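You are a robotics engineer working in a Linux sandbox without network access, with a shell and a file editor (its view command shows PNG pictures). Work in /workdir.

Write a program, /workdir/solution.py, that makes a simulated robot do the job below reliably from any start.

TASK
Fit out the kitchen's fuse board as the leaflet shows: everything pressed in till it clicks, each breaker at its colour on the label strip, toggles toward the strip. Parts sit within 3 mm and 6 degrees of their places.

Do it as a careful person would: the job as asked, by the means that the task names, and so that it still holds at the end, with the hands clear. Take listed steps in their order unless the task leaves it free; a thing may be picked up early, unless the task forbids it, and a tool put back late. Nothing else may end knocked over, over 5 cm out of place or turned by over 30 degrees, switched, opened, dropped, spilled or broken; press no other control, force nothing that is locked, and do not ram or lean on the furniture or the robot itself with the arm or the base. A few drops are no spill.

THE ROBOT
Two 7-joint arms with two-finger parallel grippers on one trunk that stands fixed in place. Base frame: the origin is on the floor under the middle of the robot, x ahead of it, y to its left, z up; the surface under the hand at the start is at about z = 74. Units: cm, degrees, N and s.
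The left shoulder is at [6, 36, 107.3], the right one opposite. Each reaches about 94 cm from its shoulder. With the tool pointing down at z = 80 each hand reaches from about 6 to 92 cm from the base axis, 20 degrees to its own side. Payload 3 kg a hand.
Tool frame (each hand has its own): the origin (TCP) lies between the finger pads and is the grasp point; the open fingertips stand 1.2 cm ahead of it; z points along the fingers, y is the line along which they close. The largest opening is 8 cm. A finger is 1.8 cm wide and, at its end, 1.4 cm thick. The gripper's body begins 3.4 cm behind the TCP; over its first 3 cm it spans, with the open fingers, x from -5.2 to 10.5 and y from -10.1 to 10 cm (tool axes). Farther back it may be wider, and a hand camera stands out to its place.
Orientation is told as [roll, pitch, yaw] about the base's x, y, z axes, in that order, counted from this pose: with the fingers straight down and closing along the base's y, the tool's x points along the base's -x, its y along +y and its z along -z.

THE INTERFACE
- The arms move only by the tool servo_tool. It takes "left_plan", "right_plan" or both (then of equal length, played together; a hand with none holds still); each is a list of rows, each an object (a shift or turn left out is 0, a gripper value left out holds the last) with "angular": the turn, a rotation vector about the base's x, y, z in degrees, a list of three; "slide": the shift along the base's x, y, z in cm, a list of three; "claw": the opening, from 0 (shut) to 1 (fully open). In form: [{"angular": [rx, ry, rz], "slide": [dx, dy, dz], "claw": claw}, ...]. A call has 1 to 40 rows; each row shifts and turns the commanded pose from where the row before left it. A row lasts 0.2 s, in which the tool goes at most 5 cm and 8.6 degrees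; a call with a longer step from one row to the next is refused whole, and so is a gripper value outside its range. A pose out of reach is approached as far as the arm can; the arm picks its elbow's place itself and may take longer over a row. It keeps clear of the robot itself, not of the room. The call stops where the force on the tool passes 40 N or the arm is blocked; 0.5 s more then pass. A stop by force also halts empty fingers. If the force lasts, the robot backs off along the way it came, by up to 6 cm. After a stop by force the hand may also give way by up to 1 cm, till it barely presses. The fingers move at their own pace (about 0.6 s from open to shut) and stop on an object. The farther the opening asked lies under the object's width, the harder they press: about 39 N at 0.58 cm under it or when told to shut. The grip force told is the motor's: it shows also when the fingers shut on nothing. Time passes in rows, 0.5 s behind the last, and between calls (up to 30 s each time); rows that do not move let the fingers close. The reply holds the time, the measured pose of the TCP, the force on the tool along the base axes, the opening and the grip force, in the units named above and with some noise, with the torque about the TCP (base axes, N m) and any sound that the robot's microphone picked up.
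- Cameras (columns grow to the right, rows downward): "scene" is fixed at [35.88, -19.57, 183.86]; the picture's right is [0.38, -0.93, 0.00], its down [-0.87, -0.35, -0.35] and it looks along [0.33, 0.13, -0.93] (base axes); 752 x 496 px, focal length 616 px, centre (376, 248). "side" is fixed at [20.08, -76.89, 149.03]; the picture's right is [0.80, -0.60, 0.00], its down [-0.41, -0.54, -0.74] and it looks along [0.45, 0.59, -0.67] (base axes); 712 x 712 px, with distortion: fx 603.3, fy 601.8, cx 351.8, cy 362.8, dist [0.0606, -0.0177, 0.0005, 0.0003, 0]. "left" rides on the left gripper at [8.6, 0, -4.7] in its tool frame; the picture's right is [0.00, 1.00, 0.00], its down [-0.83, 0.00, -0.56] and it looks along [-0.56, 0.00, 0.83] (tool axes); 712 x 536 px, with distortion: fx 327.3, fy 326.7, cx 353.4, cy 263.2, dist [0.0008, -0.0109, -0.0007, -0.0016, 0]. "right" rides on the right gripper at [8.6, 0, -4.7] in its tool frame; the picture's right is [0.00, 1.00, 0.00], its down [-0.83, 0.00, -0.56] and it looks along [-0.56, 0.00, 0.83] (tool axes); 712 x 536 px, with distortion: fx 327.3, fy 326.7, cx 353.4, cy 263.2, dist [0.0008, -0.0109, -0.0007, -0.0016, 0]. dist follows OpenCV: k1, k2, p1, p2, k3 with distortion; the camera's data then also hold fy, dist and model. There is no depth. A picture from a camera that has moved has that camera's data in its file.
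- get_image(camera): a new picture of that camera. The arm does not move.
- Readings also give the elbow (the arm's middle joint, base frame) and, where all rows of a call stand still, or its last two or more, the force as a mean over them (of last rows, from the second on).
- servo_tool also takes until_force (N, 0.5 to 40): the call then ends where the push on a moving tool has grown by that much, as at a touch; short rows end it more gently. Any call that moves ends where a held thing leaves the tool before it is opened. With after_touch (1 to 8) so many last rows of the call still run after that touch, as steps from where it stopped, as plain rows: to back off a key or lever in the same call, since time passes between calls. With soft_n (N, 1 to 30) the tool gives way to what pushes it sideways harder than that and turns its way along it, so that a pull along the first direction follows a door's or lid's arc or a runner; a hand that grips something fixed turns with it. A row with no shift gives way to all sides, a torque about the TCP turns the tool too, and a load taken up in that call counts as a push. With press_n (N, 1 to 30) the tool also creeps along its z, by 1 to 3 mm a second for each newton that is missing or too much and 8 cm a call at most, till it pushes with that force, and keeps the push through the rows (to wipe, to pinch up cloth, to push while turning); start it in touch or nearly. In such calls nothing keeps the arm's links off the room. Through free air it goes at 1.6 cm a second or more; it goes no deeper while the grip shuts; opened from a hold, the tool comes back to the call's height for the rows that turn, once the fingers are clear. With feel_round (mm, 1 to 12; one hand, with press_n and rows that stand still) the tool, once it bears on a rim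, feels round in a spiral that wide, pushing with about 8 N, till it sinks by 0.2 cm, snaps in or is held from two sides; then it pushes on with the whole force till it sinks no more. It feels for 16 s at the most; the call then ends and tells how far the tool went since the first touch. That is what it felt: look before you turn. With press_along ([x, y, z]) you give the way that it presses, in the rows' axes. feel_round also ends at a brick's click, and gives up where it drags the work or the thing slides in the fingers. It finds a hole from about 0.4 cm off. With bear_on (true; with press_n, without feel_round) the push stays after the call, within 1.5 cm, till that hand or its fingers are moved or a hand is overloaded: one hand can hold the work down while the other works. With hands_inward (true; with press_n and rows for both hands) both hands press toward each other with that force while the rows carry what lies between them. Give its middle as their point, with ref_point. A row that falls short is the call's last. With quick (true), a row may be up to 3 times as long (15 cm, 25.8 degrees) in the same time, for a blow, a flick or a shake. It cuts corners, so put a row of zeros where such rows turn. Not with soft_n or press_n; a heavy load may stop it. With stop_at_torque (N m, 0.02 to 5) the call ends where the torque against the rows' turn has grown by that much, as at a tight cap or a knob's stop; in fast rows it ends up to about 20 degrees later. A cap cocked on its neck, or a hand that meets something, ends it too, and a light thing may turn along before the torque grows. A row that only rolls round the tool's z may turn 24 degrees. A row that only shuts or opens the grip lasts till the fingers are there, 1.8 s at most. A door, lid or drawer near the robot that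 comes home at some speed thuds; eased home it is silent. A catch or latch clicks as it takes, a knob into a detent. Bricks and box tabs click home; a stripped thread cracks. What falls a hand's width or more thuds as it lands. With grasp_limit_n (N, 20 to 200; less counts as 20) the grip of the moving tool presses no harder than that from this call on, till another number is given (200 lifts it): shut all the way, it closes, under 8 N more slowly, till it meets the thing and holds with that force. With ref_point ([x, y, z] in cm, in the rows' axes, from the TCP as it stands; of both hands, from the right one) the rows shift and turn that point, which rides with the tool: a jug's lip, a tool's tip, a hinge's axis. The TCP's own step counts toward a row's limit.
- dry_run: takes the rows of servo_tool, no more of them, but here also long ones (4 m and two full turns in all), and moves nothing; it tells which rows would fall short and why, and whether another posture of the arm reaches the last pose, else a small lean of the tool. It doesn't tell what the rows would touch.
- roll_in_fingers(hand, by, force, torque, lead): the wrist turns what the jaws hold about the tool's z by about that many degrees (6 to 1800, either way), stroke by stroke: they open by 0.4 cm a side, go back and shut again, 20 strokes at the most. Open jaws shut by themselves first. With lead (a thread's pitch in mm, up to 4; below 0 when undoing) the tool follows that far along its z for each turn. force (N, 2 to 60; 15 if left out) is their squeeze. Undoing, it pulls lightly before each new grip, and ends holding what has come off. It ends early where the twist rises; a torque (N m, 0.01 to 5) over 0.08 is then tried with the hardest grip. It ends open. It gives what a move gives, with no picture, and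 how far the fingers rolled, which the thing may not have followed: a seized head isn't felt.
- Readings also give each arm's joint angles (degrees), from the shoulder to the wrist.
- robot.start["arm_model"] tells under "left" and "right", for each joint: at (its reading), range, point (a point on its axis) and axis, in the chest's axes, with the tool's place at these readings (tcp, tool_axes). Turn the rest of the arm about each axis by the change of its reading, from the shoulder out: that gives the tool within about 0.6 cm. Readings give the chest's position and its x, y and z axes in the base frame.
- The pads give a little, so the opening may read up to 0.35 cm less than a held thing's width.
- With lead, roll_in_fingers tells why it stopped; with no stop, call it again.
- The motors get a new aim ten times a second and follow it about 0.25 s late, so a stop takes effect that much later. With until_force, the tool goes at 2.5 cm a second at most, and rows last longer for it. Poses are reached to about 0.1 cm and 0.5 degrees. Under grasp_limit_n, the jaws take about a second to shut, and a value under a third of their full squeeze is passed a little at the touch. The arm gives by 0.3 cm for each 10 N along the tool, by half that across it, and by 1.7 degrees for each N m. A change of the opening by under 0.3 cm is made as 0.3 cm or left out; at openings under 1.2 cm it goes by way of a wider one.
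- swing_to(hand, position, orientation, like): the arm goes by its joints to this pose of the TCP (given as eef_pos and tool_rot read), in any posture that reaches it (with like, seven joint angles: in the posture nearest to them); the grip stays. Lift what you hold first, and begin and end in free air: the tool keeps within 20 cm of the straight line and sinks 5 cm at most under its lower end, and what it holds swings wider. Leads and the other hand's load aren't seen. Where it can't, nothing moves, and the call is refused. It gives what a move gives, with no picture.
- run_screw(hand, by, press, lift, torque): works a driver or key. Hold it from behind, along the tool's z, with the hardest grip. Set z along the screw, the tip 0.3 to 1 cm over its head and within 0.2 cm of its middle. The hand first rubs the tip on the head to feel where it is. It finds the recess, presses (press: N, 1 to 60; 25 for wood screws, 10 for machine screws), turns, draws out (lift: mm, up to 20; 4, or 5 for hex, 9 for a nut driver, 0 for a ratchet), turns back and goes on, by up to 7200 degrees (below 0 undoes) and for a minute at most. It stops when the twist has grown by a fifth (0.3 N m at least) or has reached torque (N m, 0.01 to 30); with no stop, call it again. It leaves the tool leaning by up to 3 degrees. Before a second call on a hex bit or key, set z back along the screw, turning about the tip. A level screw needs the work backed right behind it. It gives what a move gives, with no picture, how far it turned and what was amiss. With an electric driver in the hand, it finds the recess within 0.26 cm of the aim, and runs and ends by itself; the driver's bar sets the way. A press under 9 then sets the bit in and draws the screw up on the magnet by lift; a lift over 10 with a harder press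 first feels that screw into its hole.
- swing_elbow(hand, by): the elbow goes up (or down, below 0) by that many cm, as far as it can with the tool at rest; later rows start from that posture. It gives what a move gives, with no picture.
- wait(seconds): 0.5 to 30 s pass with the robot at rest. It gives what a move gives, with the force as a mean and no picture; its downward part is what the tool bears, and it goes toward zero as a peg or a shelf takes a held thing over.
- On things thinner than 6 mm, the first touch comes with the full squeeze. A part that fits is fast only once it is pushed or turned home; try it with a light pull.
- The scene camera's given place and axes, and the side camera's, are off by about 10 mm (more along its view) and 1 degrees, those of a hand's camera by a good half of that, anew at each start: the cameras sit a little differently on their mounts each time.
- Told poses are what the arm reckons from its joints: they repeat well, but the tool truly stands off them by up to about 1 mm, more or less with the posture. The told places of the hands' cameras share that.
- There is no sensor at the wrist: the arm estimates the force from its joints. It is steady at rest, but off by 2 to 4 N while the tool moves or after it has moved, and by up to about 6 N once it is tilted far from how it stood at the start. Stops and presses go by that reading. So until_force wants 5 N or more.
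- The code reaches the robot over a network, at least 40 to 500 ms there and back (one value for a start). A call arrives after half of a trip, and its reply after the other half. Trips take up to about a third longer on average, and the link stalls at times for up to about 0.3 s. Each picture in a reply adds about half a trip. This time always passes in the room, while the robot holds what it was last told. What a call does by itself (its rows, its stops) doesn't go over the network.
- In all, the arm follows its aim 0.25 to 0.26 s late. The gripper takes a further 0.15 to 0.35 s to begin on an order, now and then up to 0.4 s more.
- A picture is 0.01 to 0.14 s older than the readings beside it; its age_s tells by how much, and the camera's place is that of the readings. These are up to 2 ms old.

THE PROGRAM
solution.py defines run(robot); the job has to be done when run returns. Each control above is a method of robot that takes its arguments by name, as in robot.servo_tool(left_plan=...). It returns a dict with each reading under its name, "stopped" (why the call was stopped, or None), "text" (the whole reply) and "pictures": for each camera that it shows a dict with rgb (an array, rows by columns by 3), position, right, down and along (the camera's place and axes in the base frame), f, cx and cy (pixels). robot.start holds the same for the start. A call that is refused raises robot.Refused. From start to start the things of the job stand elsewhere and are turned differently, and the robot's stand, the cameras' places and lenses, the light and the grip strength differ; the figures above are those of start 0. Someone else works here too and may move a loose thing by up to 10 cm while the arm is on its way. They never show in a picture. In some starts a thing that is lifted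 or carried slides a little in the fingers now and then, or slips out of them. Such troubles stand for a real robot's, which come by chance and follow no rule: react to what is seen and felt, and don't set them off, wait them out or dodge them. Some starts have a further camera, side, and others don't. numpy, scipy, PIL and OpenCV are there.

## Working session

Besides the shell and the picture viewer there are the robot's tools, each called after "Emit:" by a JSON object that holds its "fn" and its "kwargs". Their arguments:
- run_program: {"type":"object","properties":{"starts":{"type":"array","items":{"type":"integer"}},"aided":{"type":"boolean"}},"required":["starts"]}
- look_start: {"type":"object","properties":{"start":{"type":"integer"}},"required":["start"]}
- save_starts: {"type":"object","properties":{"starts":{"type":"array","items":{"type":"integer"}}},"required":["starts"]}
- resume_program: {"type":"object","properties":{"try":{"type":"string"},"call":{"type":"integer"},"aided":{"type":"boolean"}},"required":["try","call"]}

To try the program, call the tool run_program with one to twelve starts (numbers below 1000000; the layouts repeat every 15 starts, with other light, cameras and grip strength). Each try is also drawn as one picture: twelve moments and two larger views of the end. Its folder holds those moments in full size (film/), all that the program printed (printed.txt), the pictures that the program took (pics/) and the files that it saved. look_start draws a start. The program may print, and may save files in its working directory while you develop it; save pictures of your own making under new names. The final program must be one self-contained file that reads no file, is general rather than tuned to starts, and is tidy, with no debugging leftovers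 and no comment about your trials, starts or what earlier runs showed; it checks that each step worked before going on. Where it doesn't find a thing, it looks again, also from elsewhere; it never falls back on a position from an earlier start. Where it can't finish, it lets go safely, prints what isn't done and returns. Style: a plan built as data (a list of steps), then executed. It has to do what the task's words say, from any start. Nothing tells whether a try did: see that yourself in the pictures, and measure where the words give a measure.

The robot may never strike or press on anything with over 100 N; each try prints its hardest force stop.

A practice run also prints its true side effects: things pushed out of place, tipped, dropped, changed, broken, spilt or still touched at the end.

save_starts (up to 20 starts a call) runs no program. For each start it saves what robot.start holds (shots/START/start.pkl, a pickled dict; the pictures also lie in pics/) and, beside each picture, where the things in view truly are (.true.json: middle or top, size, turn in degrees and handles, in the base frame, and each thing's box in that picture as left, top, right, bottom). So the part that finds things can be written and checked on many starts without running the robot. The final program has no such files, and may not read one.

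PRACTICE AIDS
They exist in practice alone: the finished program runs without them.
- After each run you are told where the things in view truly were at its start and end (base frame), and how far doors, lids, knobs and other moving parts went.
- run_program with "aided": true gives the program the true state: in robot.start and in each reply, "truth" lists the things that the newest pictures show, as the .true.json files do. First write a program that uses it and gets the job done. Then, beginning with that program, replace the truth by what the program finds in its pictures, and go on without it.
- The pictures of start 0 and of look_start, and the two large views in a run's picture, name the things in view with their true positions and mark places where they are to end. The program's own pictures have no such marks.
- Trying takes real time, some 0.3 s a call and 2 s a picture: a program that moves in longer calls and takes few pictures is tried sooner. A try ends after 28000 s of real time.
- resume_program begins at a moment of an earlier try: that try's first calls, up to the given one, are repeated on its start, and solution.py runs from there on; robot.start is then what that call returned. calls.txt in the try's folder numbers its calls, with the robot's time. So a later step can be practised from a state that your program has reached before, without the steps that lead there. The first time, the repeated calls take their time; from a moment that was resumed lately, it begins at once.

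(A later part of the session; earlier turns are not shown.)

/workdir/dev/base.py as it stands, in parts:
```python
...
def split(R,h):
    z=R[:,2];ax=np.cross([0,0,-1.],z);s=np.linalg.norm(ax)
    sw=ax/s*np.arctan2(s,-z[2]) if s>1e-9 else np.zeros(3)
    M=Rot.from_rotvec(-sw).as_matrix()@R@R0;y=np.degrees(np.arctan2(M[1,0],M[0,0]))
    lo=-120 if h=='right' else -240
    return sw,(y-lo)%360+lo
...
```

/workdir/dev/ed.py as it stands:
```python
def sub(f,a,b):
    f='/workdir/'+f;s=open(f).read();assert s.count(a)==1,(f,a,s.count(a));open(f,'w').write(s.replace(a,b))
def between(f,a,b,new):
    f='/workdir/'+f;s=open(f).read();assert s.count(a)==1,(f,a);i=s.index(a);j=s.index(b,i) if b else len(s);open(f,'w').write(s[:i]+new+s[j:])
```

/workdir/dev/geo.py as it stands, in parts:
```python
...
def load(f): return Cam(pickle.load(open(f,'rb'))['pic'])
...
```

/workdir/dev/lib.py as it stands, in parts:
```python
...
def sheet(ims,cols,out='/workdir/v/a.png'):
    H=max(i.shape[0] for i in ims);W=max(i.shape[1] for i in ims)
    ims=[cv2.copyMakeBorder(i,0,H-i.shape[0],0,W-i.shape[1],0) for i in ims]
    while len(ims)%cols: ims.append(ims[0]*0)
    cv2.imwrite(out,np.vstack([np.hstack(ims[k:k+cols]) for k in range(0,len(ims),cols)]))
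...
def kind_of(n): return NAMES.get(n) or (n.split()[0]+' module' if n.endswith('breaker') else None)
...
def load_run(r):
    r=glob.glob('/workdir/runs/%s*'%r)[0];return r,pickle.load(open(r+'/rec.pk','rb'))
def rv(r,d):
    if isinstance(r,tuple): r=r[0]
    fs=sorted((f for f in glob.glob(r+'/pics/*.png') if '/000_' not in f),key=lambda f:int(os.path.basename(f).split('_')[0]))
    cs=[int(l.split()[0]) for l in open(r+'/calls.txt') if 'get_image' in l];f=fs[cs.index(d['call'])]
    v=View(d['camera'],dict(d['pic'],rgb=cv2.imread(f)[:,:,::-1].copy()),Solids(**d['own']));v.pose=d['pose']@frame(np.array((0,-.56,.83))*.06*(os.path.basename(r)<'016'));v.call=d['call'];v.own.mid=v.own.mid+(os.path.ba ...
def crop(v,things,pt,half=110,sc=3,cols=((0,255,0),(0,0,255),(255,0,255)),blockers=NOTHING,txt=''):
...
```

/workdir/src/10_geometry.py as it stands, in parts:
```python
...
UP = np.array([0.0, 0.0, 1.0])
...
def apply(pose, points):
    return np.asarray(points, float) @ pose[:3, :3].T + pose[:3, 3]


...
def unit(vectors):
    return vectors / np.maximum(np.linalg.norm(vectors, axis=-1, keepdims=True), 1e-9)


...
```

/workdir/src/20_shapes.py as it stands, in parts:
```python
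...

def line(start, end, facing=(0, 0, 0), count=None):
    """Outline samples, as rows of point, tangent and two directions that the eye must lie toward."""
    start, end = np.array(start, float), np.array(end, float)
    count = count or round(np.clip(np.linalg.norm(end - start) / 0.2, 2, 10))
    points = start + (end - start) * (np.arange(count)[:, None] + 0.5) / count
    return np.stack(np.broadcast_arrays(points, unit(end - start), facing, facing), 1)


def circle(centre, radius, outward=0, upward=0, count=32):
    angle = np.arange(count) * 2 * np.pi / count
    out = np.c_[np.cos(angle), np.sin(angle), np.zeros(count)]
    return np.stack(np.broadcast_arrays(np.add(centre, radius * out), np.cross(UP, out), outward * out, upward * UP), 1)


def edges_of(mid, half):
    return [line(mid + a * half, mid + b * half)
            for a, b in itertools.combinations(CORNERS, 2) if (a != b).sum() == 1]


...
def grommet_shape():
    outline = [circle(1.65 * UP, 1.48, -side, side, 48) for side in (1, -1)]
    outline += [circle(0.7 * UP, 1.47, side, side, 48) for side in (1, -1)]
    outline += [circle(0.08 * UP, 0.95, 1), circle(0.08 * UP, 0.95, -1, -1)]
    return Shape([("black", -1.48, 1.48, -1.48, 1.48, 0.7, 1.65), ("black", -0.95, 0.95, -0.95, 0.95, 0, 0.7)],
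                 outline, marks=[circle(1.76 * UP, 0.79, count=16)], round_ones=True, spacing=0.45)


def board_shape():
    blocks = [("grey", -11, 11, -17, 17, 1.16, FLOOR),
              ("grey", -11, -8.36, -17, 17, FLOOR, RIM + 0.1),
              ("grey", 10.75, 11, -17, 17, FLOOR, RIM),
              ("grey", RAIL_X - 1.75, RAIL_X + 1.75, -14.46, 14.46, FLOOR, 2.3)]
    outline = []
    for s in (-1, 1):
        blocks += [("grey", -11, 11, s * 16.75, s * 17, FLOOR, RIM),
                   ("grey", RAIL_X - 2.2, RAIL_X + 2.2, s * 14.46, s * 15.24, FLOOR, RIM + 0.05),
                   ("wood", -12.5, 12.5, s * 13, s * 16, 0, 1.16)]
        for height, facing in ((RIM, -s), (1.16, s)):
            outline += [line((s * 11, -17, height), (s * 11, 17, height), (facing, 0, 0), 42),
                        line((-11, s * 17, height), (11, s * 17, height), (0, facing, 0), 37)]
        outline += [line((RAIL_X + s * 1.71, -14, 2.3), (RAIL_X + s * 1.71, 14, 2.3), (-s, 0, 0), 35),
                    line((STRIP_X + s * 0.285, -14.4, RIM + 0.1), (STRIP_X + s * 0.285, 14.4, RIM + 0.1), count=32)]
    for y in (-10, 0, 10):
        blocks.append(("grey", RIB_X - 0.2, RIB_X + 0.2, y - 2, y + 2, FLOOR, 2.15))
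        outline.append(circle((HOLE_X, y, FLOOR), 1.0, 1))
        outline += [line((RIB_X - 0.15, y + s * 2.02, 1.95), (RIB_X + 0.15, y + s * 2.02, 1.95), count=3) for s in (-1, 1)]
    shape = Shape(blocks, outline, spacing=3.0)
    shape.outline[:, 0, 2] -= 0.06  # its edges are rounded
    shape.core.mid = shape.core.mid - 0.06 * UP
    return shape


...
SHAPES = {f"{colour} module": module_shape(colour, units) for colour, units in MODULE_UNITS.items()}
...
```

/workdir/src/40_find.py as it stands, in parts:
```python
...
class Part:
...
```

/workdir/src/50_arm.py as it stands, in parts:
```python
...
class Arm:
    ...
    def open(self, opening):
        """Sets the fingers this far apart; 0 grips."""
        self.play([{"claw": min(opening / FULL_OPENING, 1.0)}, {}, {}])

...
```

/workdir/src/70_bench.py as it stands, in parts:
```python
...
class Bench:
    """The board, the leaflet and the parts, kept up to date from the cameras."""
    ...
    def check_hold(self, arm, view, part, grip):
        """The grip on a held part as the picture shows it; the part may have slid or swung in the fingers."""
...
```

```bash
cd /workdir && cat src/70_bench.py src/80_job.py
```

```text
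# ------------------------------------------------- what stands where, as seen

# Where each hand looks from: its aim's distance to its own side of the board, heading inward, height and tilt.
TOUR = ((33, -90, 32, 0), (33, 0, 32, 0), (33, 90, 32, 0), (4, 70, 26, 0), (0, 0, 26, 0), (0, -90, 26, 0), (0, -170, 26, 20))
TALLEST_PART = Solids.of([(0, 200, -200, 200, TABLE_Z - 5, TABLE_Z + 7.3)])
# How a held part may have moved: across the pads, downward and swung about them. The slightest come first.
SLIDES = sorted(itertools.product((0, -0.7, 0.7), (0, -0.4, 0.4, 0.8, 1.2, 1.6), (0, -12, 12)),
                key=lambda slide: np.linalg.norm(np.divide(slide, (0.5, 1, 8))))


class Bench:
    """The board, the leaflet and the parts, kept up to date from the cameras."""

    def __init__(self, robot):
        self.robot, self.rng = robot, np.random.default_rng(0)
        self.arms = [Arm(robot, side) for side in ("right", "left")]
        self.board, self.table, self.leaflet = None, None, NOTHING
        self.mounts, self.palettes = {}, {}
        self.loose, self.fitted = [], []

    @property
    def ground(self):
        return TABLE + BOARD.solids[:1].at(self.board)

    @property
    def fixed(self):
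        return BOARD.solids[1:].at(self.board) + self.leaflet + solids_of(self.fitted)

    def things(self, *without):
        return self.fixed + solids_of(part for part in self.loose if part not in without)

    def make_room_for(self, arm):
        for other in self.arms:
            if other is not arm:
                other.retire()

    def look(self, arm):
        picture = self.robot.get_image(camera=arm.side)["pictures"][arm.side]
        view = View(arm.side, picture, hand_at(arm.pose, arm.reading("opening") + 0.6)[:6].grown(0.2))
        view.correct(self.mounts.get(arm.side, np.zeros(6)))
        return view

    def travel(self, arm, tool, carried=None, grip=None):
        """Brings the tool above a pose, at the least height that clears everything on the way."""
        obstacles = self.things(carried) + TALLEST_PART
        for height in np.arange(max(tool[2, 3] + 3, TABLE_Z + 9), TABLE_Z + 36, 0.7):
            waypoints = raised(arm.pose, max(height - arm.pose[2, 3], 0)), raised(tool, height - tool[2, 3])
            path = arm.path(*waypoints)
            moving = hand_at(path, FULL_OPENING, 0) + arm.forearm(path)
            if carried:
                moving += carried.shape.solids.grown(0.6).at(path @ np.linalg.inv(grip))
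            if moving.gaps(obstacles, 1).min() >= 1:
                arm.go(*waypoints)
                return arm.raise_elbow()
        raise Trouble("there is no clear way")

    def look_from(self, arm, target, heading, height, tilt=0):
        """Takes a picture from high up, with the camera aimed at a point of the table."""
        tool = arm.aimed_at((*target[:2], TABLE_Z + 1), heading, height, tilt)
        self.make_room_for(arm)
        if arm.follow(arm.path(arm.pose, raised(arm.pose, max(tool[2, 3] - arm.pose[2, 3], 0)), tool)):
            raise Trouble("the hand met something on its way")
        arm.raise_elbow()
        return self.look(arm)

    def tour(self, turn=0):
        """Pictures of the board and of both its sides, from all round."""
        views = []
        for arm in self.arms:
            arm.open(FULL_OPENING)
            views += [self.look_from(arm, apply(self.board, (0, arm.outward * aside, 0)),
                                     arm.outward * (heading + turn), height, tilt) for aside, heading, height, tilt in TOUR]
        return views

    def close_ups(self, point):
        """Pictures of a point from near by, from as many sides as the nearer arm can get to."""
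        arm, views = min(self.arms, key=lambda arm: np.linalg.norm(point - arm.shoulder)), []
        azimuth = np.degrees(np.arctan2(*(point - arm.shoulder)[1::-1]))
        self.make_room_for(arm)
        for turn in (180, 90, 0, -90):
            with suppress(Trouble):
                self.travel(arm, raised(arm.aimed_at(point, azimuth - arm.outward * turn, 13), -3))
                views.append(self.look(arm))
        return views

    def overviews(self):
        """Pictures that may show the whole board: from the fixed cameras, then from each hand."""
        self.make_room_for(None)
        for camera in ("scene", "side"):
            if camera in self.robot.start["pictures"]:
                yield View(camera, self.robot.get_image(camera=camera)["pictures"][camera])
        for arm in self.arms:
            yield self.look_from(arm, (arm.shoulder[0] + 68, 12 * arm.outward), 0, 45)

    def place_board(self, views):
        """Places the board and calibrates the hands' cameras on it; returns whether both saw it well."""
        sightings = {}
        for within in (4.8, 0):
            for view in sorted(views, key=lambda view: np.linalg.norm(view.eye - self.board[:3, 3])):
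                seen = sight_board(view, self.board, min(within, 1.2) if view.camera in self.mounts else within)
                if seen is not None:
                    sightings[view] = seen
                    self.board, self.mounts = calibrate(sightings)
                    for other in views:
                        other.correct(self.mounts.get(other.camera, np.zeros(6)))
        return all(sum(view.camera == arm.side for view in sightings) >= 3 for arm in self.arms)

    def find_board(self):
        """Seeks the board from afar and then looks at it from all round. Returns the pictures taken."""
        for overview in self.overviews():
            self.board, self.mounts = match_board(overview), {}
            if self.board is not None:
                views = self.tour()
                if self.place_board(views):
                    return views
        raise Trouble("the board was not found")

    def evidence(self, views, parts=()):
        """The pictures, with the fixed things and these loose parts accounted for."""
        evidence = [Evidence(view, self.palettes[view.camera]) for view in views]
        for seen in evidence:
            seen.explain(BOARD.solids.at(self.board), BOARD.materials)
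            seen.explain(BOARD_MARKINGS.at(self.board) + self.leaflet)
            for part in (*self.fitted, *parts):
                seen.explain(part.solids, part.shape.materials)
        return evidence

    def learn_room(self, views):
        """Finds the colours, the leaflet and the table in the first pictures. Returns the labels of the strip."""
        self.palettes = {arm.side: learn_palette([view for view in views if view.camera == arm.side], self.board)
                         for arm in self.arms}
        self.leaflet = find_leaflet(self.evidence(views), self.board, self.rng).grown(0.25)
        evidence = self.evidence(views)
        self.table = find_table(evidence, self.board)
        return read_strip(evidence, self.board)

    def find_standing(self, kind, evidence):
        """The best match for a part that stands on the table."""
        (grid, margin), blockers = self.table, self.things().grown(0.1)
        places = likely_places(kind, evidence, grid[None] + SHAPES[kind].solids.mid[0, 2] * UP, margin > 0, 3)
        return max((fit_standing(kind, place, evidence, blockers, self.rng) for place in places),
                   key=lambda part: part.quality, default=None)

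    def find_anyhow(self, kind, evidence):
        """Seeks a part that may lie anyhow, and looks closely at the likeliest places till it is found."""
        (grid, margin), blockers = self.table, self.things().grown(0.1)
        relief = Relief(grid, self.ground + self.things())
        points = grid + (relief.under(grid) - TABLE_Z + np.arange(0.8, 6, 1.2)[:, None, None])[..., None] * UP
        reach = np.min([np.linalg.norm((grid - arm.shoulder)[..., :2], axis=-1) for arm in self.arms], 0)
        guesses = [fit_anyhow(kind, place, evidence, blockers, self.rng, relief)
                   for place in likely_places(kind, evidence, points, (margin > 0) & (reach < 94), 4)]
        return next(filter(None, (self.inspect(guess, evidence) for guess in sorted(guesses, key=lambda g: -g.quality))), None)

    def inspect(self, guess, evidence=()):
        """The part as close-ups show it, lying anyhow near where it is thought to be; None if they don't."""
        evidence = [*self.evidence(self.close_ups(guess.centre), self.loose), *evidence]
        relief = Relief(self.table[0], self.ground + self.things())
        part = evidence and fit_anyhow(guess.kind, guess.solids.mid[0], evidence, self.things().grown(0.1), self.rng, relief)
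        return part if part and part.quality > 0.25 else None

    def find_again(self, part, guess):
        """Sees how a part has come to lie that was pushed to about this pose."""
        self.loose.remove(part)
        found = self.inspect(Part(part.kind, guess))
        self.loose.append(found or part)
        if not found:
            raise Trouble(f"the {part.kind} is not where it was pushed")

    def find_parts(self, views, kinds, untouched):
        """Confirms the standing parts and seeks the rest, the most colourful first. Returns the kinds not found."""
        evidence, known, self.loose = self.evidence(views), self.loose, []
        missing = sorted(kinds, key=lambda kind: (kind == "white module", kind in ("black module", "grommet")))

        def accept(part, enough):
            if part and part.quality > enough and part.kind in missing:
                missing.remove(part.kind)
                self.loose.append(part)
                for seen in evidence:
                    seen.explain(part.solids, part.shape.materials)

        for part in known:
            if part.standing:
                blockers = (self.fixed + solids_of(other for other in known if other is not part)).grown(0.1)
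                accept(settle(part, best_views(evidence, part.centre), blockers, (0.3, 0.3, 0, 0, 0, 5)), 0.35)
        for kind in list(missing) if untouched else []:
            accept(self.find_standing(kind, evidence), 0.35)
        for kind in list(missing):
            accept(self.find_anyhow(kind, evidence), 0)
        return missing

    def survey(self, kinds, first_views=None):
        """Finds the loose parts, looking again from other sides for any that is missing."""
        views = first_views or self.tour()
        if self.find_parts(views, kinds, untouched=bool(first_views)):
            self.find_parts(views + self.tour(turn=-30), kinds, untouched=False)

    def check_place(self, arm, part):
        """Refines where a part is by a look from just above it; returns whether it was seen there."""
        view, blockers = self.look(arm), self.things(part)
        spread = (0.4, 0.4, 0, 0, 0, 4) if part.standing else (0.25, 0.25, 0.25, 3, 3, 3)
        for shift in sorted(itertools.product((0, -0.7, 0.7), (0, -0.7, 0.7), [0]), key=np.linalg.norm):
            pose, share = refine(part.shape, frame(shift) @ part.pose, [view], blockers, spread, (0.5, 0.35, 0.25, 0.15, 0.15))
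            if share > 0.7:
                part.pose = pose
                if part.has_toggle and toggle_lead(part, [view], blockers) < -0.15:
                    part.pose = pose @ HALF_TURN
                return True
        return False

    def check_hold(self, arm, view, part, grip):
        """The grip on a held part as the picture shows it; the part may have slid or swung in the fingers."""
        tool, fits = arm.pose, []
        for shift, drop, swing in SLIDES:
            start = nudged(np.linalg.inv(grip), (*((shift, 0, 0) - drop * tool[2, :3] * (1, 0, 1)), 0, swing, 0), np.zeros(3))
            values, share = fit_outline(part.shape, [view], lambda v: tool @ nudged(start, v, np.zeros(3)),
                                        (0.25, 0.05, 0.25, 0.7, 3, 0.7), (0.35, 0.25, 0.15, 0.1, 0.1))
            held = nudged(start, values, np.zeros(3))
            change = np.linalg.norm((held @ grip)[:3, 3]) + np.linalg.norm(turn_between(np.eye(4), held @ grip)) / 12
            fits.append((share - 0.04 * change, held))
            if fits[-1][0] > 0.86:
                break
        merit, held = max(fits, key=lambda fit: fit[0])
        if merit < 0.5:
            raise Trouble(f"the {part.kind} is not held as it was taken")
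        return np.linalg.inv(held)

    def check_seat(self, view, seat, blockers):
        """The seat as this picture shows the board around it."""
        values, _ = fit_outline(BOARD, [view], lambda v: nudged(self.board, v, seat[:3, 3]),
                                (0.1, 0.1, 0.04, 0.1, 0.1, 0.15), (0.3, 0.2, 0.15, 0.1), blockers)
        return nudged(seat, values)

# ----------------------------------------------------------------- the job

BAR_COLOURS = ("green", "blue", "blue")  # from left to right, as the leaflet shows them


@dataclass
class Step:
    """A kind of part to be pressed into a seat, which is a pose in the board's frame."""
    kind: str
    seat: np.ndarray
    place: str


def make_plan(labels):
    """The leaflet's steps in its order: grommets, bars, then the modules from left to right."""
    rows = list(zip((10, 0, -10), ("left", "middle", "right"), BAR_COLOURS))
    return ([Step("grommet", frame((HOLE_X, y, FLOOR - 0.75)), f"{name} hole") for y, name, _ in rows]
            + [Step(f"{colour} bar", frame((RIB_X, y, FLOOR)), f"{name} rib") for y, name, colour in rows]
            + [Step(f"{colour} module", frame((RAIL_X, y, FLOOR + 0.2)), f"label {number} of the strip")
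               for number, (colour, y) in enumerate(labels, 1)])


class Fitter:
    """Carries out steps: takes parts, brings them over and presses them home."""

    def __init__(self, bench):
        self.bench, self.shunned, self.doubted = bench, [], []

    @property
    def planner(self):
        bench = self.bench
        return Planner(bench.arms, bench.table, bench.ground, bench.fixed, bench.loose, self.shunned)

    def choose(self, step):
        """The easiest next move toward a step that the arm can really make."""
        bench = self.bench
        if all(part.kind != step.kind for part in bench.loose):
            raise Trouble(f"no {step.kind} was found")
        for _ in range(8):
            move = self.planner.next_move(step.kind, bench.board @ step.seat)
            if not move:
                break
            bench.make_room_for(move.arm)
            taking, leaving = move.ends
            way = raised(taking, 10), taking, raised(taking, 10), raised(leaving, 10), leaving
            if move.arm.can_follow(*way):
                return move
            self.shunned.append((move.arm, leaving if move.arm.can_follow(*way[:3]) else taking))
        raise Trouble(f"no grip on the {step.kind} was found")

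    def reach(self, move):
        """Brings the open hand over the part and looks at it; returns whether the move still suits its pose."""
        arm, part, planned = move.arm, move.part, move.part.pose
        arm.open(move.opening)
        self.bench.travel(arm, part.pose @ move.approach)
        if not self.bench.check_place(arm, part) and all(np.linalg.norm(part.centre - p) > 0.5 for p in self.doubted):
            self.doubted.append(part.centre)
            raise Trouble(f"the {part.kind} is not where it was seen")
        return np.linalg.norm((part.pose - planned)[:3] * (4, 4, 4, 1)) < 0.8

    def take(self, move):
        arm, part = move.arm, move.part
        tool = part.pose @ move.approach
        arm.go(raised(tool, arm.pose[2, 3] - tool[2, 3]), within=0.15)
        if arm.lower(tool, stride=0.5):
            raise Trouble(f"the hand met something on its way down to the {part.kind}")
        arm.go(tool, within=0.15, until_force=8)
        arm.open(0)
        part.pose = arm.pose @ np.linalg.inv(move.grip)
        if abs(arm.reading("opening") - move.width) > 0.45:
            raise Trouble(f"the fingers did not close on the {part.kind} as they should")

    def drag(self, move):
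        arm, (start, end) = move.arm, move.ends
        arm.go(raised(start, arm.pose[2, 3] - start[2, 3]), within=0.15)
        if arm.lower(raised(start, 0.6), stride=0.5) or not arm.lower(raised(start, -0.8)):
            raise Trouble(f"the fingertips did not meet the top of the {move.part.kind}")
        arm.drag((end - start)[:3, 3] * (1, 1, 0))
        arm.lift()
        self.bench.find_again(move.part, move.goal)

    def sight(self, move):
        """Measures the hold and the goal in one picture; returns the goal."""
        view = self.bench.look(move.arm)
        move.grip = self.bench.check_hold(move.arm, view, move.part, move.grip)
        if move.purpose != "seat":
            return move.goal
        held = move.part.shape.solids.at(move.arm.pose @ np.linalg.inv(move.grip))
        return self.bench.check_seat(view, move.goal, (solids_of(self.bench.fitted + self.bench.loose) + held).grown(0.2))

    def set_down(self, move):
        arm = move.arm
        self.bench.travel(arm, move.goal @ move.grip, move.part, move.grip)
        tool = self.sight(move) @ move.grip
        arm.go(raised(tool, arm.pose[2, 3] - tool[2, 3]))
        if not (arm.lower(raised(tool, 0.6), stride=0.5) or arm.lower(raised(tool, -0.8))):
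            raise Trouble(f"the {move.part.kind} did not meet the table")
        arm.open(move.width + 1.6)
        arm.lift()
        move.part.pose = come_to_rest(move.part.shape, move.goal)

    def push_on_top(self, move):
        """Lets go of a part that sits in its seat, and presses on its top with the shut fingertips."""
        arm, top = move.arm, apply(move.goal, move.part.shape.hull[:, 2].max() * UP)
        arm.open(move.width + 1.6)
        arm.lift()
        arm.open(0)
        tips = apply(arm.pose, [(x, 0, 1.2) for x in (-0.9, 0.9)])
        tool = frame(top - tips[tips[:, 2].argmin()]) @ arm.pose
        arm.go(raised(tool, 1.5), within=0.15, until_force=12)
        arm.lower(raised(tool, -0.3))
        arm.press()

    def press_home(self, move):
        arm, is_module = move.arm, move.part.sort == "module"
        aside, hover = frame((0, -0.4 * is_module, 0)), 2.8 if is_module else 1.5
        self.bench.travel(arm, move.goal @ aside @ move.grip, move.part, move.grip)
        tool = self.sight(move) @ aside @ move.grip
        arm.go(raised(tool, arm.pose[2, 3] - tool[2, 3]), within=0.15)
        arm.lower(raised(tool, hover), stride=0.5)
        for _ in range(3):
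            tool = self.sight(move) @ frame((0, -0.03 * is_module, 0)) @ move.grip
            arm.clicked = False
            arm.go(raised(tool, hover), within=0.05, until_force=12)
            arm.lower(raised(tool, -0.1))
            if arm.pose[2, 3] - tool[2, 3] > 0.3:
                arm.feel()
            miss = arm.pose[:3, 3] - tool[:3, 3]
            if miss[2] < 0.45 and np.hypot(*miss[:2]) < 0.6:
                arm.press()
                if not arm.clicked and move.part.kind == "grommet":
                    self.push_on_top(move)
            if arm.clicked:
                arm.open(move.width + 1.6 if arm.holding else 0)
                arm.lift()
                self.bench.loose.remove(move.part)
                self.bench.fitted.append(Part(move.part.kind, move.goal))
                return
            arm.lift()
            if not arm.holding:
                break
        raise Trouble(f"the {move.part.kind} did not click")

    def let_go(self, move):
        """Puts a part that is still held down on a free place of the table, and gets the hand clear."""
        arm = move.arm
        if arm.holding and np.linalg.norm((arm.pose - move.ends[0])[:3, 3]) > 1:
            with suppress(Trouble):
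                self.bench.travel(arm, self.planner.refuge(move).ends[1], move.part, move.grip)
            with suppress(Trouble):
                if arm.holding:
                    arm.lower(raised(arm.pose, TABLE_Z - arm.pose[2, 3]), stride=0.4)
        arm.open(max(move.width + 1.6, arm.reading("opening")))
        with suppress(Trouble):
            arm.go(raised(arm.pose, max(TABLE_Z + 14 - arm.pose[2, 3], 0)))

    def carry_out(self, step, kinds):
        """Makes moves till the step's part is home. After any trouble, the parts of these kinds are sought anew."""
        troubles, self.shunned, self.doubted = 0, [], []
        for _ in range(16):
            move = None
            try:
                move = self.choose(step)
                if not self.reach(move):
                    continue
                if move.purpose == "drag":
                    self.drag(move)
                    continue
                self.take(move)
                if move.purpose == "seat":
                    return self.press_home(move)
                self.set_down(move)
            except Trouble as trouble:
                troubles += 1
                if move:
                    self.shunned.append((move.arm, move.ends[0]))
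                    self.let_go(move)
                    self.bench.loose.remove(move.part)
                if troubles > 6:
                    raise
                print(f"{step.place}: {trouble}; looking again.")
                self.bench.survey(kinds)
        raise Trouble("too many moves were needed")


def run(robot):
    bench, plan = Bench(robot), None
    try:
        views = bench.find_board()
        labels = bench.learn_room(views)
        if not labels:
            raise Trouble("the label strip could not be read")
        plan = make_plan(labels)
        bench.survey([step.kind for step in plan], views)
        fitter = Fitter(bench)
        while plan:
            fitter.carry_out(plan[0], [step.kind for step in plan])
            plan.pop(0)
        print("All parts clicked home.")
    except Trouble as trouble:
        print(f"Stopped: {trouble}. Not fitted:", "; ".join(f"{s.kind} at {s.place}" for s in plan) if plan else "everything")
    with suppress(Trouble):
        bench.make_room_for(None)
```

```bash
cd /workdir && cat src/90_debug.py; cat dev/lib.py; cat dev/t_hb.py; cat dev/ed.py
```

```text
# ---- development logging only (not part of the final program)
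import pickle, time, traceback
LOG=open('log.txt','w');REC=[];NPIC=[0];CALL=[0]
np.set_printoptions(precision=2,suppress=True,linewidth=250)
def log(*a): print(*a,file=LOG,flush=True)
def P6(T): return '%s/%s'%(T[:3,3].round(2),np.degrees(Rotation.from_matrix(T[:3,:3]).as_rotvec()).round(1))
def wrap(cls,name,after,before=None):
    f=getattr(cls,name)
    def g(*a,**k):
        t=time.time();b=before(*a,**k) if before else None
        try: r=f(*a,**k)
        except Trouble as e:
            log('  !%s: %s'%(name,e));raise
        after(r,b,time.time()-t,*a,**k);return r
    setattr(cls,name,g)
class Spy:
    def __init__(s,robot): s.r=robot;s.start=robot.start;s.Refused=robot.Refused;s.pics=[]
    def servo_tool(s,**k):
        CALL[0]+=1;o=s.r.servo_tool(**k);h='left' if 'left_plan' in k else 'right'
        ex=[l for l in o['text'].split('\n') if not l.startswith(('t:','left_','right_','chest','left j','right j','truth'))]
        log('    c%d %s n%d %s'%(CALL[0],h[0],len(k[h+'_plan']),''.join('%s=%s '%(a[:5],b) for a,b in k.items() if a in('until_force','press_n','feel_round'))),o[h+'_eef_pos'],o[h+'_tool_rot'],'F',o[h+'_ft_force'],'op',o[h+'_opening'],o[h+'_finger_force'],'t',o['t'],[e[:90] for e in ex] or '')
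        return o
    def dry_run(s,**k):
        CALL[0]+=1;o=s.r.dry_run(**k)
        if 'fall short' in o['text']: log('    dry',o['text'][:260])
        return o
    def get_image(s,camera):
        CALL[0]+=1;o=s.r.get_image(camera=camera);s.truth=o.get('truth');return o
    def swing_elbow(s,**k):
        CALL[0]+=1;o=s.r.swing_elbow(**k);log('    c%d elbow'%CALL[0],k['hand'],o[k['hand']+'_joint angles'],o['stopped']);return o
    def swing_to(s,**k):
        CALL[0]+=1;o=s.r.swing_to(**k);log('    c%d swing'%CALL[0],k['hand'],o[k['hand']+'_joint angles'],o['stopped']);return o
    def __getattr__(s,n): return getattr(s.r,n)
def slim(v): return dict(call=v.call,camera=v.camera,pic=v.pic,own=vars(v.own),pose=v.pose,truth=v.truth)
_vi=View.__init__
def vi(s,camera,picture,own=NOTHING):
    _vi(s,camera,picture,own);s.call=CALL[0];s.pic={k:x for k,x in picture.items() if k!='rgb'};s.truth=getattr(SPY[0],'truth',None)
View.__init__=vi
def state(b): return dict(board=b.board,leaflet=vars(b.leaflet),table=b.table if not any(r[0]=='survey' for r in REC) else None,pal=b.palettes,loose=[(p.kind,p.pose.copy()) for p in b.loose],fitted=[(p.kind,p.pose) for p in b.fitted])
LAST=[None];SPY=[None]
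wrap(Bench,'look',lambda r,b,t,*a:LAST.__setitem__(0,r))
wrap(Bench,'find_board',lambda r,b,t,s:log('board',P6(s.board),s.mounts,'t%.0f'%t))
def fp(r,b,t,s,views,kinds,untouched):
    REC.append(('survey',[slim(v) for v in views],kinds,state(s)))
    log('parts t%.0f missing'%t,r,' '.join('%s(%.1f,%.1f,%.0f q%.2f%s)'%(p.kind.split()[0][:3]+p.kind[-3],*p.centre[:2],yaw_of(p.pose),p.quality,'' if p.standing else ' z%.1f up%s'%(p.centre[2],p.pose[2,:3].round(2))) for p in s.loose))
wrap(Bench,'find_parts',fp)
CU=[None];wrap(Bench,'close_ups',lambda r,b,t,*a:CU.__setitem__(0,r))
def ins(r,b,t,s,g,ev=()):
    REC.append(('inspect',[slim(v) for v in CU[0]],g.kind,g.pose,r and r.pose,state(s)))
    c=(r or g).centre;T=[x for v in CU[0] for x in v.truth or [] if np.linalg.norm(x['centre']-c)<3]
    log('  INSPECT',g.kind,g.centre,'q%.2f'%g.quality,len(CU[0]),'->',r and '%s up%s q%.2f'%(r.centre,r.pose[2,:3],r.quality),[(x['name'],x['centre'],x.get('tilt')) for x in T[:1]])
wrap(Bench,'inspect',ins)
wrap(Fitter,'drag',lambda *a:None)
def ch(m,b,t,s,step):
    f=lambda T:'tilt%.0f head%.0f st%.1f'%(np.linalg.norm(m.arm.bearing(T)[0]),m.arm.bearing(T)[1],m.arm.stretch(T))
    log('MOVE c%d for %s %s: %s %s %s w%.1f/%.1f %s -> %s %s cost %.1f t%.1f'%(CALL[0],step.kind,step.place,m.arm.side,m.part.kind,m.part.centre,m.width,m.opening,f(m.part.pose@m.approach),'SEAT' if m.purpose=='seat' else m.purpose+str(m.goal[:2,3])+' up%.0f'%np.degrees(np.arccos(min(1,m.goal[2,2]))),f(m.goal@m.grip),m.cost,t))
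wrap(Fitter,'choose',ch)
_cp=Bench.check_place
def cp(s,arm,part):
    p0=part.pose.copy();st=state(s)
    r=_cp(s,arm,part)
    REC.append(('place',slim(LAST[0]),part.kind,p0,part.pose.copy(),st));log('  place',P6(np.linalg.inv(p0)@part.pose),'share %.2f'%SH[-1],r);return r
Bench.check_place=cp
SH=[0];_fo=fit_outline
def fit_outline(*a,**k):
    r=_fo(*a,**k);SH.append(r[1]);del SH[:-60];return r
def hb(s,arm,view,part,grip): SH.clear();REC.append(['hold',slim(view),part.kind,arm.pose,grip,None,state(s)])
def ha(r,b,t,s,arm,view,part,grip):
    REC[-1][5]=r;log('  hold',P6(grip@np.linalg.inv(r)),'share %.2f of %d'%(max(SH),len(SH)))
wrap(Bench,'check_hold',ha,hb)
def cs(r,b,t,s,view,seat,bl): REC.append(('seat',view.call,seat,r));log('  seat',(r-seat)[:3,3],turn_between(seat,r),'share %.2f'%SH[-1])
wrap(Bench,'check_seat',cs)
CUR=[None]
wrap(Fitter,'press_home',lambda *a:None,lambda s,m:CUR.__setitem__(0,m))
wrap(Fitter,'take',lambda *a:None);wrap(Fitter,'reach',lambda *a:None);wrap(Fitter,'set_down',lambda *a:None)
def off(a): 
    m=CUR[0];T=a.pose@np.linalg.inv(m.grip);return P6(np.linalg.inv(m.goal)@T)
wrap(Arm,'press',lambda r,b,t,a,*x,**k:log('  PRESS',CUR[0].part.kind,'touch',b,'end',off(a),'click',a.clicked),lambda a,*x,**k:off(a))
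wrap(Arm,'feel',lambda r,b,t,a,*x,**k:log('  FEEL',CUR[0].part.kind,'touch',b,'end',off(a)),lambda a,*x,**k:off(a))
_run=run
def run(robot):
    SPY[0]=Spy(robot);t=time.time()
    try: _run(SPY[0])
    except Exception: log(traceback.format_exc());print(traceback.format_exc()[-600:])
    finally: pickle.dump(REC,open('rec.pk','wb'));print('real %.0f s, %d calls'%(time.time()-t,CALL[0]))
import glob,pickle,time,json,sys,os
for f in sorted(glob.glob('/workdir/src/[1-8]*.py')): exec(compile(open(f).read(),f,'exec'))
def toolpose(o,h):
    T=frame(o[h+'_eef_pos']);T[:3,:3]=Rotation.from_euler('xyz',o[h+'_tool_rot'],degrees=True).as_matrix()@np.diag([-1.,1,-1]);return T
def lv(f,cam):
    d=pickle.load(open(f,'rb'))
    own=NOTHING if cam=='scene' else hand_at(toolpose(d['o'],cam),d['o'][cam+'_opening'])[:6].grown(0.2)
    v=View(cam,d['pic'],own);v.o=d['o'];v.name=os.path.basename(f)[:-4];return v
def rundir(s): return sorted(glob.glob('/workdir/runs/01[01]_start%d'%s))[-1]
def survey(s):
    r=rundir(s)
    return lv(r+'/s0.pkl','scene'),[lv(r+'/r%d.pkl'%i,'right') for i in range(7)],[lv(r+'/l%d.pkl'%i,'left') for i in range(7)]
def draw(v,things,blockers=NOTHING,sc=1,col=(0,255,0)):
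    im=cv2.resize(np.ascontiguousarray(v.rgb[:,:,::-1]),None,fx=sc,fy=sc,interpolation=cv2.INTER_CUBIC)
    for shape,pose in things:
        P=apply(pose,shape.outline[:,0]);k=(((shape.outline[:,2:]@pose[:3,:3].T)*(v.eye-P)[:,None]).sum(2)>=0).all(1)
        k&=v.sees(P,blockers+shape.core.at(pose))
        for q in v.project(P[k]): cv2.circle(im,tuple(int(round(a)) for a in ((q+.5)*sc-.5)),0 if sc<2 else 1,col,-1)
    return im if v.camera=='scene' else np.ascontiguousarray(im[::-1,::-1])
def sheet(ims,cols,out='/workdir/v/a.png'):
    H=max(i.shape[0] for i in ims);W=max(i.shape[1] for i in ims)
    ims=[cv2.copyMakeBorder(i,0,H-i.shape[0],0,W-i.shape[1],0) for i in ims]
    while len(ims)%cols: ims.append(ims[0]*0)
    cv2.imwrite(out,np.vstack([np.hstack(ims[k:k+cols]) for k in range(0,len(ims),cols)]))
np.set_printoptions(precision=3,suppress=True,linewidth=200)
NAMES={'cable grommet':'grommet','green earth bar':'green bar','blue neutral bar':'blue bar','red main switch':'red module','black trip switch':'black module','white blank':'white module'}
def kind_of(n): return NAMES.get(n) or (n.split()[0]+' module' if n.endswith('breaker') else None)
def truth(s):
    T=json.load(open('/workdir/shots/%d/pics/000_scene.true.json'%(s%15)))['things']
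    A=[t for v in pickle.load(open(rundir(s)+'/truth.pk','rb')).values() if v for t in v]+T
    out=[]
    for t in A:
        k=kind_of(t['name'])
        if k and not any(np.hypot(*(p[:2,3]-t['centre'][:2]))<.5 for _,p in out): out.append((k,flat(*t['centre'][:2],t['yaw']+90)))
    return out
def calsurvey(s):
    S,R,L=survey(s);B,err=pickle.load(open('/workdir/dev/cal.pk','rb'))[s]
    for v in R+L: v.correct(err[v.camera])
    return S,R,L,B
def load_run(r):
    r=glob.glob('/workdir/runs/%s*'%r)[0];return r,pickle.load(open(r+'/rec.pk','rb'))
def rv(r,d):
    if isinstance(r,tuple): r=r[0]
    fs=sorted((f for f in glob.glob(r+'/pics/*.png') if '/000_' not in f),key=lambda f:int(os.path.basename(f).split('_')[0]))
    cs=[int(l.split()[0]) for l in open(r+'/calls.txt') if 'get_image' in l];f=fs[cs.index(d['call'])]
    v=View(d['camera'],dict(d['pic'],rgb=cv2.imread(f)[:,:,::-1].copy()),Solids(**d['own']));v.pose=d['pose']@frame(np.array((0,-.56,.83))*.06*(os.path.basename(r)<'016'));v.call=d['call'];v.own.mid=v.own.mid+(os.path.basename(r)<'016')*.3*v.own.axes[:,:,1]*FINGER_SIDES[:len(v.own),None];v.truth=d['truth'];return v
def crop(v,things,pt,half=110,sc=3,cols=((0,255,0),(0,0,255),(255,0,255)),blockers=NOTHING,txt=''):
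    u,w=v.project(pt).round().astype(int);x0,y0=max(0,min(u-half,712-2*half)),max(0,min(w-half,536-2*half))
    im=cv2.resize(np.ascontiguousarray(v.rgb[y0:y0+2*half,x0:x0+2*half,::-1]),None,fx=sc,fy=sc,interpolation=cv2.INTER_CUBIC)
    im=(255*(im/255.)**.7).astype(np.uint8)
    for (shape,pose),col in zip(things,cols):
        P=apply(pose,shape.outline[:,0]);k=(((shape.outline[:,2:]@pose[:3,:3].T)*(v.eye-P)[:,None]).sum(2)>=0).all(1)
        k&=v.sees(P,blockers+shape.core.at(pose))
        for q in v.project(P[k]): cv2.circle(im,tuple(int(round(a)) for a in ((q-(x0,y0)+.5)*sc-.5)),1,col,-1)
    im=np.ascontiguousarray(im[::-1,::-1]);cv2.putText(im,'%d %s'%(getattr(v,'call',0),txt),(4,18),0,.6,(0,255,255),2);return im
def tour_of(run,n=14):
    r=glob.glob('/workdir/runs/%s*'%run)[0]
    fs=sorted((f for f in glob.glob(r+'/pics/*.png') if '/000_' not in f and ('left' in f or 'right' in f)),key=lambda f:int(os.path.basename(f).split('_')[0]))[:n]
    out=[]
    for f in fs:
        j=json.load(open(f[:-3]+'json'));j['rgb']=cv2.imread(f)[:,:,::-1].copy()
        v=View('left' if 'left' in f else 'right',j)
        cam=frame(CAMERA_IN_TOOL);cam[:3,:3]=Rotation.from_matrix(np.array([(0,1,0),(-.83,0,-.56),(-.56,0,.83)]).T).as_matrix()
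        v.own=hand_at(v.told@np.linalg.inv(cam),8.6)[:6].grown(.2);out.append(v)
    return out
exec(open('/workdir/dev/lib.py').read())
# error of logged hold estimates against the truth
for run in sorted(glob.glob('/workdir/runs/%s*/rec.pk'%sys.argv[1])):
    R=pickle.load(open(run,'rb'));out=[];n=0
    for x in R:
        if x[0]=='hold' and x[5] is not None:
            k=x[2];sh=SHAPES[k];mid=lambda g:apply(x[3]@np.linalg.inv(g),sh.centre+(.1*UP if k.endswith('bar') else 0)*0)
            tt=[t for t in x[1]['truth'] if kind_of(t['name'])==k and np.linalg.norm(t['centre']-mid(x[5]))<2.5]
            if not tt: continue
            n+=1;t=tt[0];e=mid(x[5])-t['centre'];e0=mid(x[4])-t['centre'];tl=np.degrees(np.arccos(min(1,(x[3]@np.linalg.inv(x[5]))[2,2])))
            if np.linalg.norm(e)>.27 or abs(tl-t.get('tilt',0))>4.5: out.append('   c%d %s err %s prior %s tilt %.0f/%s'%(x[1]['call'],k,e.round(2),e0.round(2),tl,t.get('tilt')))
    print(run[14:-7],n);[print(o) for o in out]
def sub(f,a,b):
    f='/workdir/'+f;s=open(f).read();assert s.count(a)==1,(f,a,s.count(a));open(f,'w').write(s.replace(a,b))
def between(f,a,b,new):
    f='/workdir/'+f;s=open(f).read();assert s.count(a)==1,(f,a);i=s.index(a);j=s.index(b,i) if b else len(s);open(f,'w').write(s[:i]+new+s[j:])
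```

```bash
cd /workdir && cat dev/t_h.py; cat dev/t_s.py; export OMP_NUM_THREADS=1; python3 dev/t_hb.py 020
```

```text
exec(open('/workdir/dev/lib.py').read())
r,R=load_run(sys.argv[1]);cs=list(map(int,sys.argv[2:]));ims=[]
for x in R:
    if x[0]=='hold' and x[1]['call'] in cs:
        v=rv(r,x[1]);sh=SHAPES[x[2]];P0=x[3]@np.linalg.inv(x[4]);P1=P0 if x[5] is None else x[3]@np.linalg.inv(x[5])
        ims.append(crop(v,[(sh,P0),(sh,P1)],apply(P1,sh.centre),half=150,sc=2))
        tt=[t for t in v.truth if kind_of(t['name'])==x[2]];mid=lambda P:apply(P,(0,0,1.25))
        t=min(tt,key=lambda t:np.linalg.norm(t['centre']-mid(P1)));print(v.call,t['centre'],t['tilt'],mid(P0),mid(P1))
sheet(ims,2)
NOX=1
exec(open('/workdir/dev/t_x.py').read())
def state_of(run,i=-1):
    r,rec=load_run(run);S=[x for x in rec if x[0]=='survey'];st=S[i][3];table=S[0][3]['table']
    b=Bench.__new__(Bench);b.arms=arms;b.board=st['board'];b.table=table;b.leaflet=Solids(**st['leaflet']);b.palettes=st['pal'];b.rng=np.random.default_rng(0)
    b.loose=[Part(*p) for p in st['loose']];b.fitted=[Part(*p) for p in st['fitted']];b.run=r;b.rec=S[i]
    return b
def plan_of(b): return Planner(arms,b.table,b.ground,b.fixed,b.loose,[])

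def play_step(b,k,seat,lim=-1):
    for it in range(10):
        t=time.time();m=plan_of(b).next_move(k,b.board@seat)
        if m is None: print('  NONE');return 99
        if m.cost>lim: print(desc(m,k),'t%.0f'%(time.time()-t),flush=True)
        m.part.pose=m.goal if m.purpose!='park' else come_to_rest(m.part.shape,m.goal)
        if m.purpose=='seat': b.loose.remove(m.part);b.fitted.append(m.part);return it+1
020_start44 27
020_start45 38
020_start56 38
   c56 grommet err [-0.76  0.15  0.2 ] prior [-0.24  0.15 -0.03] tilt 0/1
   c198 blue bar err [ 0.07  0.19 -0.1 ] prior [-0.14  0.19  0.1 ] tilt 14/4
020_start59 16
   c102 grommet err [-0.66  0.01  0.3 ] prior [-0.06  0.04  0.07] tilt 0/1
020_start61 37
020_start63 37
020_start64 6
020_start65 14
020_start66 39
020_start67 39
   c72 grommet err [-0.28  0.05  0.14] prior [0.08 0.03 0.  ] tilt 2/1
020_start68 39
   c219 blue bar err [ 0.15 -0.22  0.11] prior [-0.04 -0.16  0.08] tilt 1/0
   c556 white module err [-0.06  0.27 -0.  ] prior [ 0.01  0.12 -0.05] tilt 2/2
```

```bash
cd /workdir && export OMP_NUM_THREADS=1 && python3 - <<'E'
exec(open('dev/ed.py').read())
between('src/20_shapes.py','def line(start','def circle(','''def line(start, end, facing=(0, 0, 0), also_facing=(0, 0, 0), count=None):
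    """Outline samples, as rows of point, tangent and two directions that the eye must lie toward."""
    start, end = np.array(start, float), np.array(end, float)
    count = count or round(np.clip(np.linalg.norm(end - start) / 0.2, 2, 10))
    points = start + (end - start) * (np.arange(count)[:, None] + 0.5) / count
    return np.stack(np.broadcast_arrays(points, unit(end - start), facing, also_facing), 1)


''')
sub('src/20_shapes.py','def edges_of(','''def flanks(radius, bottom, top):
    """The upright lines that bound a cylinder, for each side that it can be seen from."""
    out = circle(0, 1, count=24)[:, 0]
    return [line(radius * unit(a + b) + bottom * UP, radius * unit(a + b) + top * UP, side * a, -side * b, 4)
            for a, b in zip(out, np.roll(out, 1, 0)) for side in (1, -1)]


def edges_of(''')
sub('src/20_shapes.py','''outline, marks=[circle(1.76 * UP, 0.79, count=16)], round_ones=True, spacing=0.45)''','''outline, marks, round_ones=True, spacing=0.45)''')
sub('src/20_shapes.py','''circle(0.08 * UP, 0.95, -1, -1)]
''','''circle(0.08 * UP, 0.95, -1, -1)]
    marks = [circle(1.76 * UP, 0.79, count=16), *flanks(1.48, 0.8, 1.55), *flanks(0.95, 0.1, 0.7)]
''')
sub('src/20_shapes.py','(facing, 0, 0), 42)','(facing, 0, 0), count=42)')
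sub('src/20_shapes.py','(0, facing, 0), 37)','(0, facing, 0), count=37)')
sub('src/20_shapes.py','(-s, 0, 0), 35)','(-s, 0, 0), count=35)')
E
cat > dev/t_hr.py <<'E'
exec(open('/workdir/dev/lib.py').read())
# re-run the hold estimator on logged pictures and compare with the truth
import types
def cases(pats,sort=None):
  for pat in pats:
    for run in sorted(glob.glob('/workdir/runs/%s*/rec.pk'%pat)):
        r=run[:-7];R=pickle.load(open(run,'rb'))
        for x in R:
            if x[0]=='hold' and x[5] is not None and x[1]['truth'] and (sort is None or x[2].endswith(sort)):
                k=x[2];sh=SHAPES[k];mid=apply(x[3]@np.linalg.inv(x[5]),sh.centre)
                tt=[t for t in x[1]['truth'] if kind_of(t['name'])==k and np.linalg.norm(t['centre']-mid)<2.0]
                if tt: yield r,x,tt[0]
if __name__=='__main__' and len(sys.argv)>2:
  E=[]
  for r,x,t in cases(sys.argv[2:],sys.argv[1]):
    v=rv(r,x[1]);sh=SHAPES[x[2]];arm=types.SimpleNamespace(pose=x[3])
    try: g=Bench.check_hold(None,arm,v,Part(x[2],None),x[4])
    except Trouble as e: print(r[14:],v.call,e);continue
    P=x[3]@np.linalg.inv(g);P0=x[3]@np.linalg.inv(x[4]);e=apply(P,sh.centre)-t['centre'];e0=apply(P0,sh.centre)-t['centre']
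    tl=np.degrees(np.arccos(min(1,P[2,2])));E.append([*e,tl-t.get('tilt',0)])
    if np.linalg.norm(e)>.27 or abs(E[-1][3])>3.5: print(r[14:],v.call,x[2],'err',e.round(2),'prior',e0.round(2),'tilt %.0f/%s'%(tl,t.get('tilt')))
  E=np.array(E);print(len(E),'mean',E.mean(0),'sd',E.std(0))
E
time python3 dev/t_hr.py grommet 018 019 020;time python3 dev/t_hr.py bar 018 019 020
```

```text
020_start44 136 grommet err [ 0.26  0.05 -0.1 ] prior [ 0.08 -0.02 -0.01] tilt 3/0
020_start56 56 grommet err [-0.48  0.17  0.12] prior [-0.24  0.15 -0.03] tilt 1/1
020_start56 61 grommet err [-0.27  0.15 -0.01] prior [-0.69  0.15  0.19] tilt 1/1
020_start59 102 grommet err [-0.65  0.01  0.3 ] prior [-0.06  0.04  0.07] tilt 0/1
020_start67 72 grommet err [-0.29  0.05  0.14] prior [0.08 0.03 0.  ] tilt 2/1
85 mean [ 0.015  0.02  -0.023  0.221] sd [0.13  0.073 0.068 1.022]
020_start56 198 blue bar err [ 0.07  0.19 -0.1 ] prior [-0.14  0.19  0.1 ] tilt 14/4
020_start56 297 blue bar err [0.01 0.07 0.05] prior [ 0.01  0.09 -0.02] tilt 4/0
020_start56 300 blue bar err [-0.01  0.11 -0.02] prior [0.07 0.12 0.03] tilt 0/4
020_start68 219 blue bar err [ 0.15 -0.22  0.11] prior [-0.04 -0.16  0.08] tilt 1/0
64 mean [0.004 0.026 0.01  0.252] sd [0.074 0.086 0.048 1.684]
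real	0m28.931s
user	0m28.694s
sys	0m0.204s

real	0m20.140s
user	0m19.915s
sys	0m0.184s
```

```bash
cd /workdir && export OMP_NUM_THREADS=1 && cat > dev/t_hv.py <<'E'
exec(open('/workdir/dev/lib.py').read())
import types
ims=[]
for a in sys.argv[1:]:
    run,c=a.split(':');r,R=load_run(run)
    x=[x for x in R if x[0]=='hold' and x[1]['call']==int(c)][0]
    v=rv(r,x[1]);sh=SHAPES[x[2]];g=Bench.check_hold(None,types.SimpleNamespace(pose=x[3]),v,Part(x[2],None),x[4])
    P0=x[3]@np.linalg.inv(x[4]);P1=x[3]@np.linalg.inv(g)
    ims.append(crop(v,[(sh,P0),(sh,P1)],apply(P1,sh.centre),half=75 if x[2]=='grommet' else 150,sc=4 if x[2]=='grommet' else 2))
sheet(ims,2)
E
python3 dev/t_hv.py 020_start59:102 020_start56:56 020_start67:72 020_start44:136
```

```text
(no output)
```

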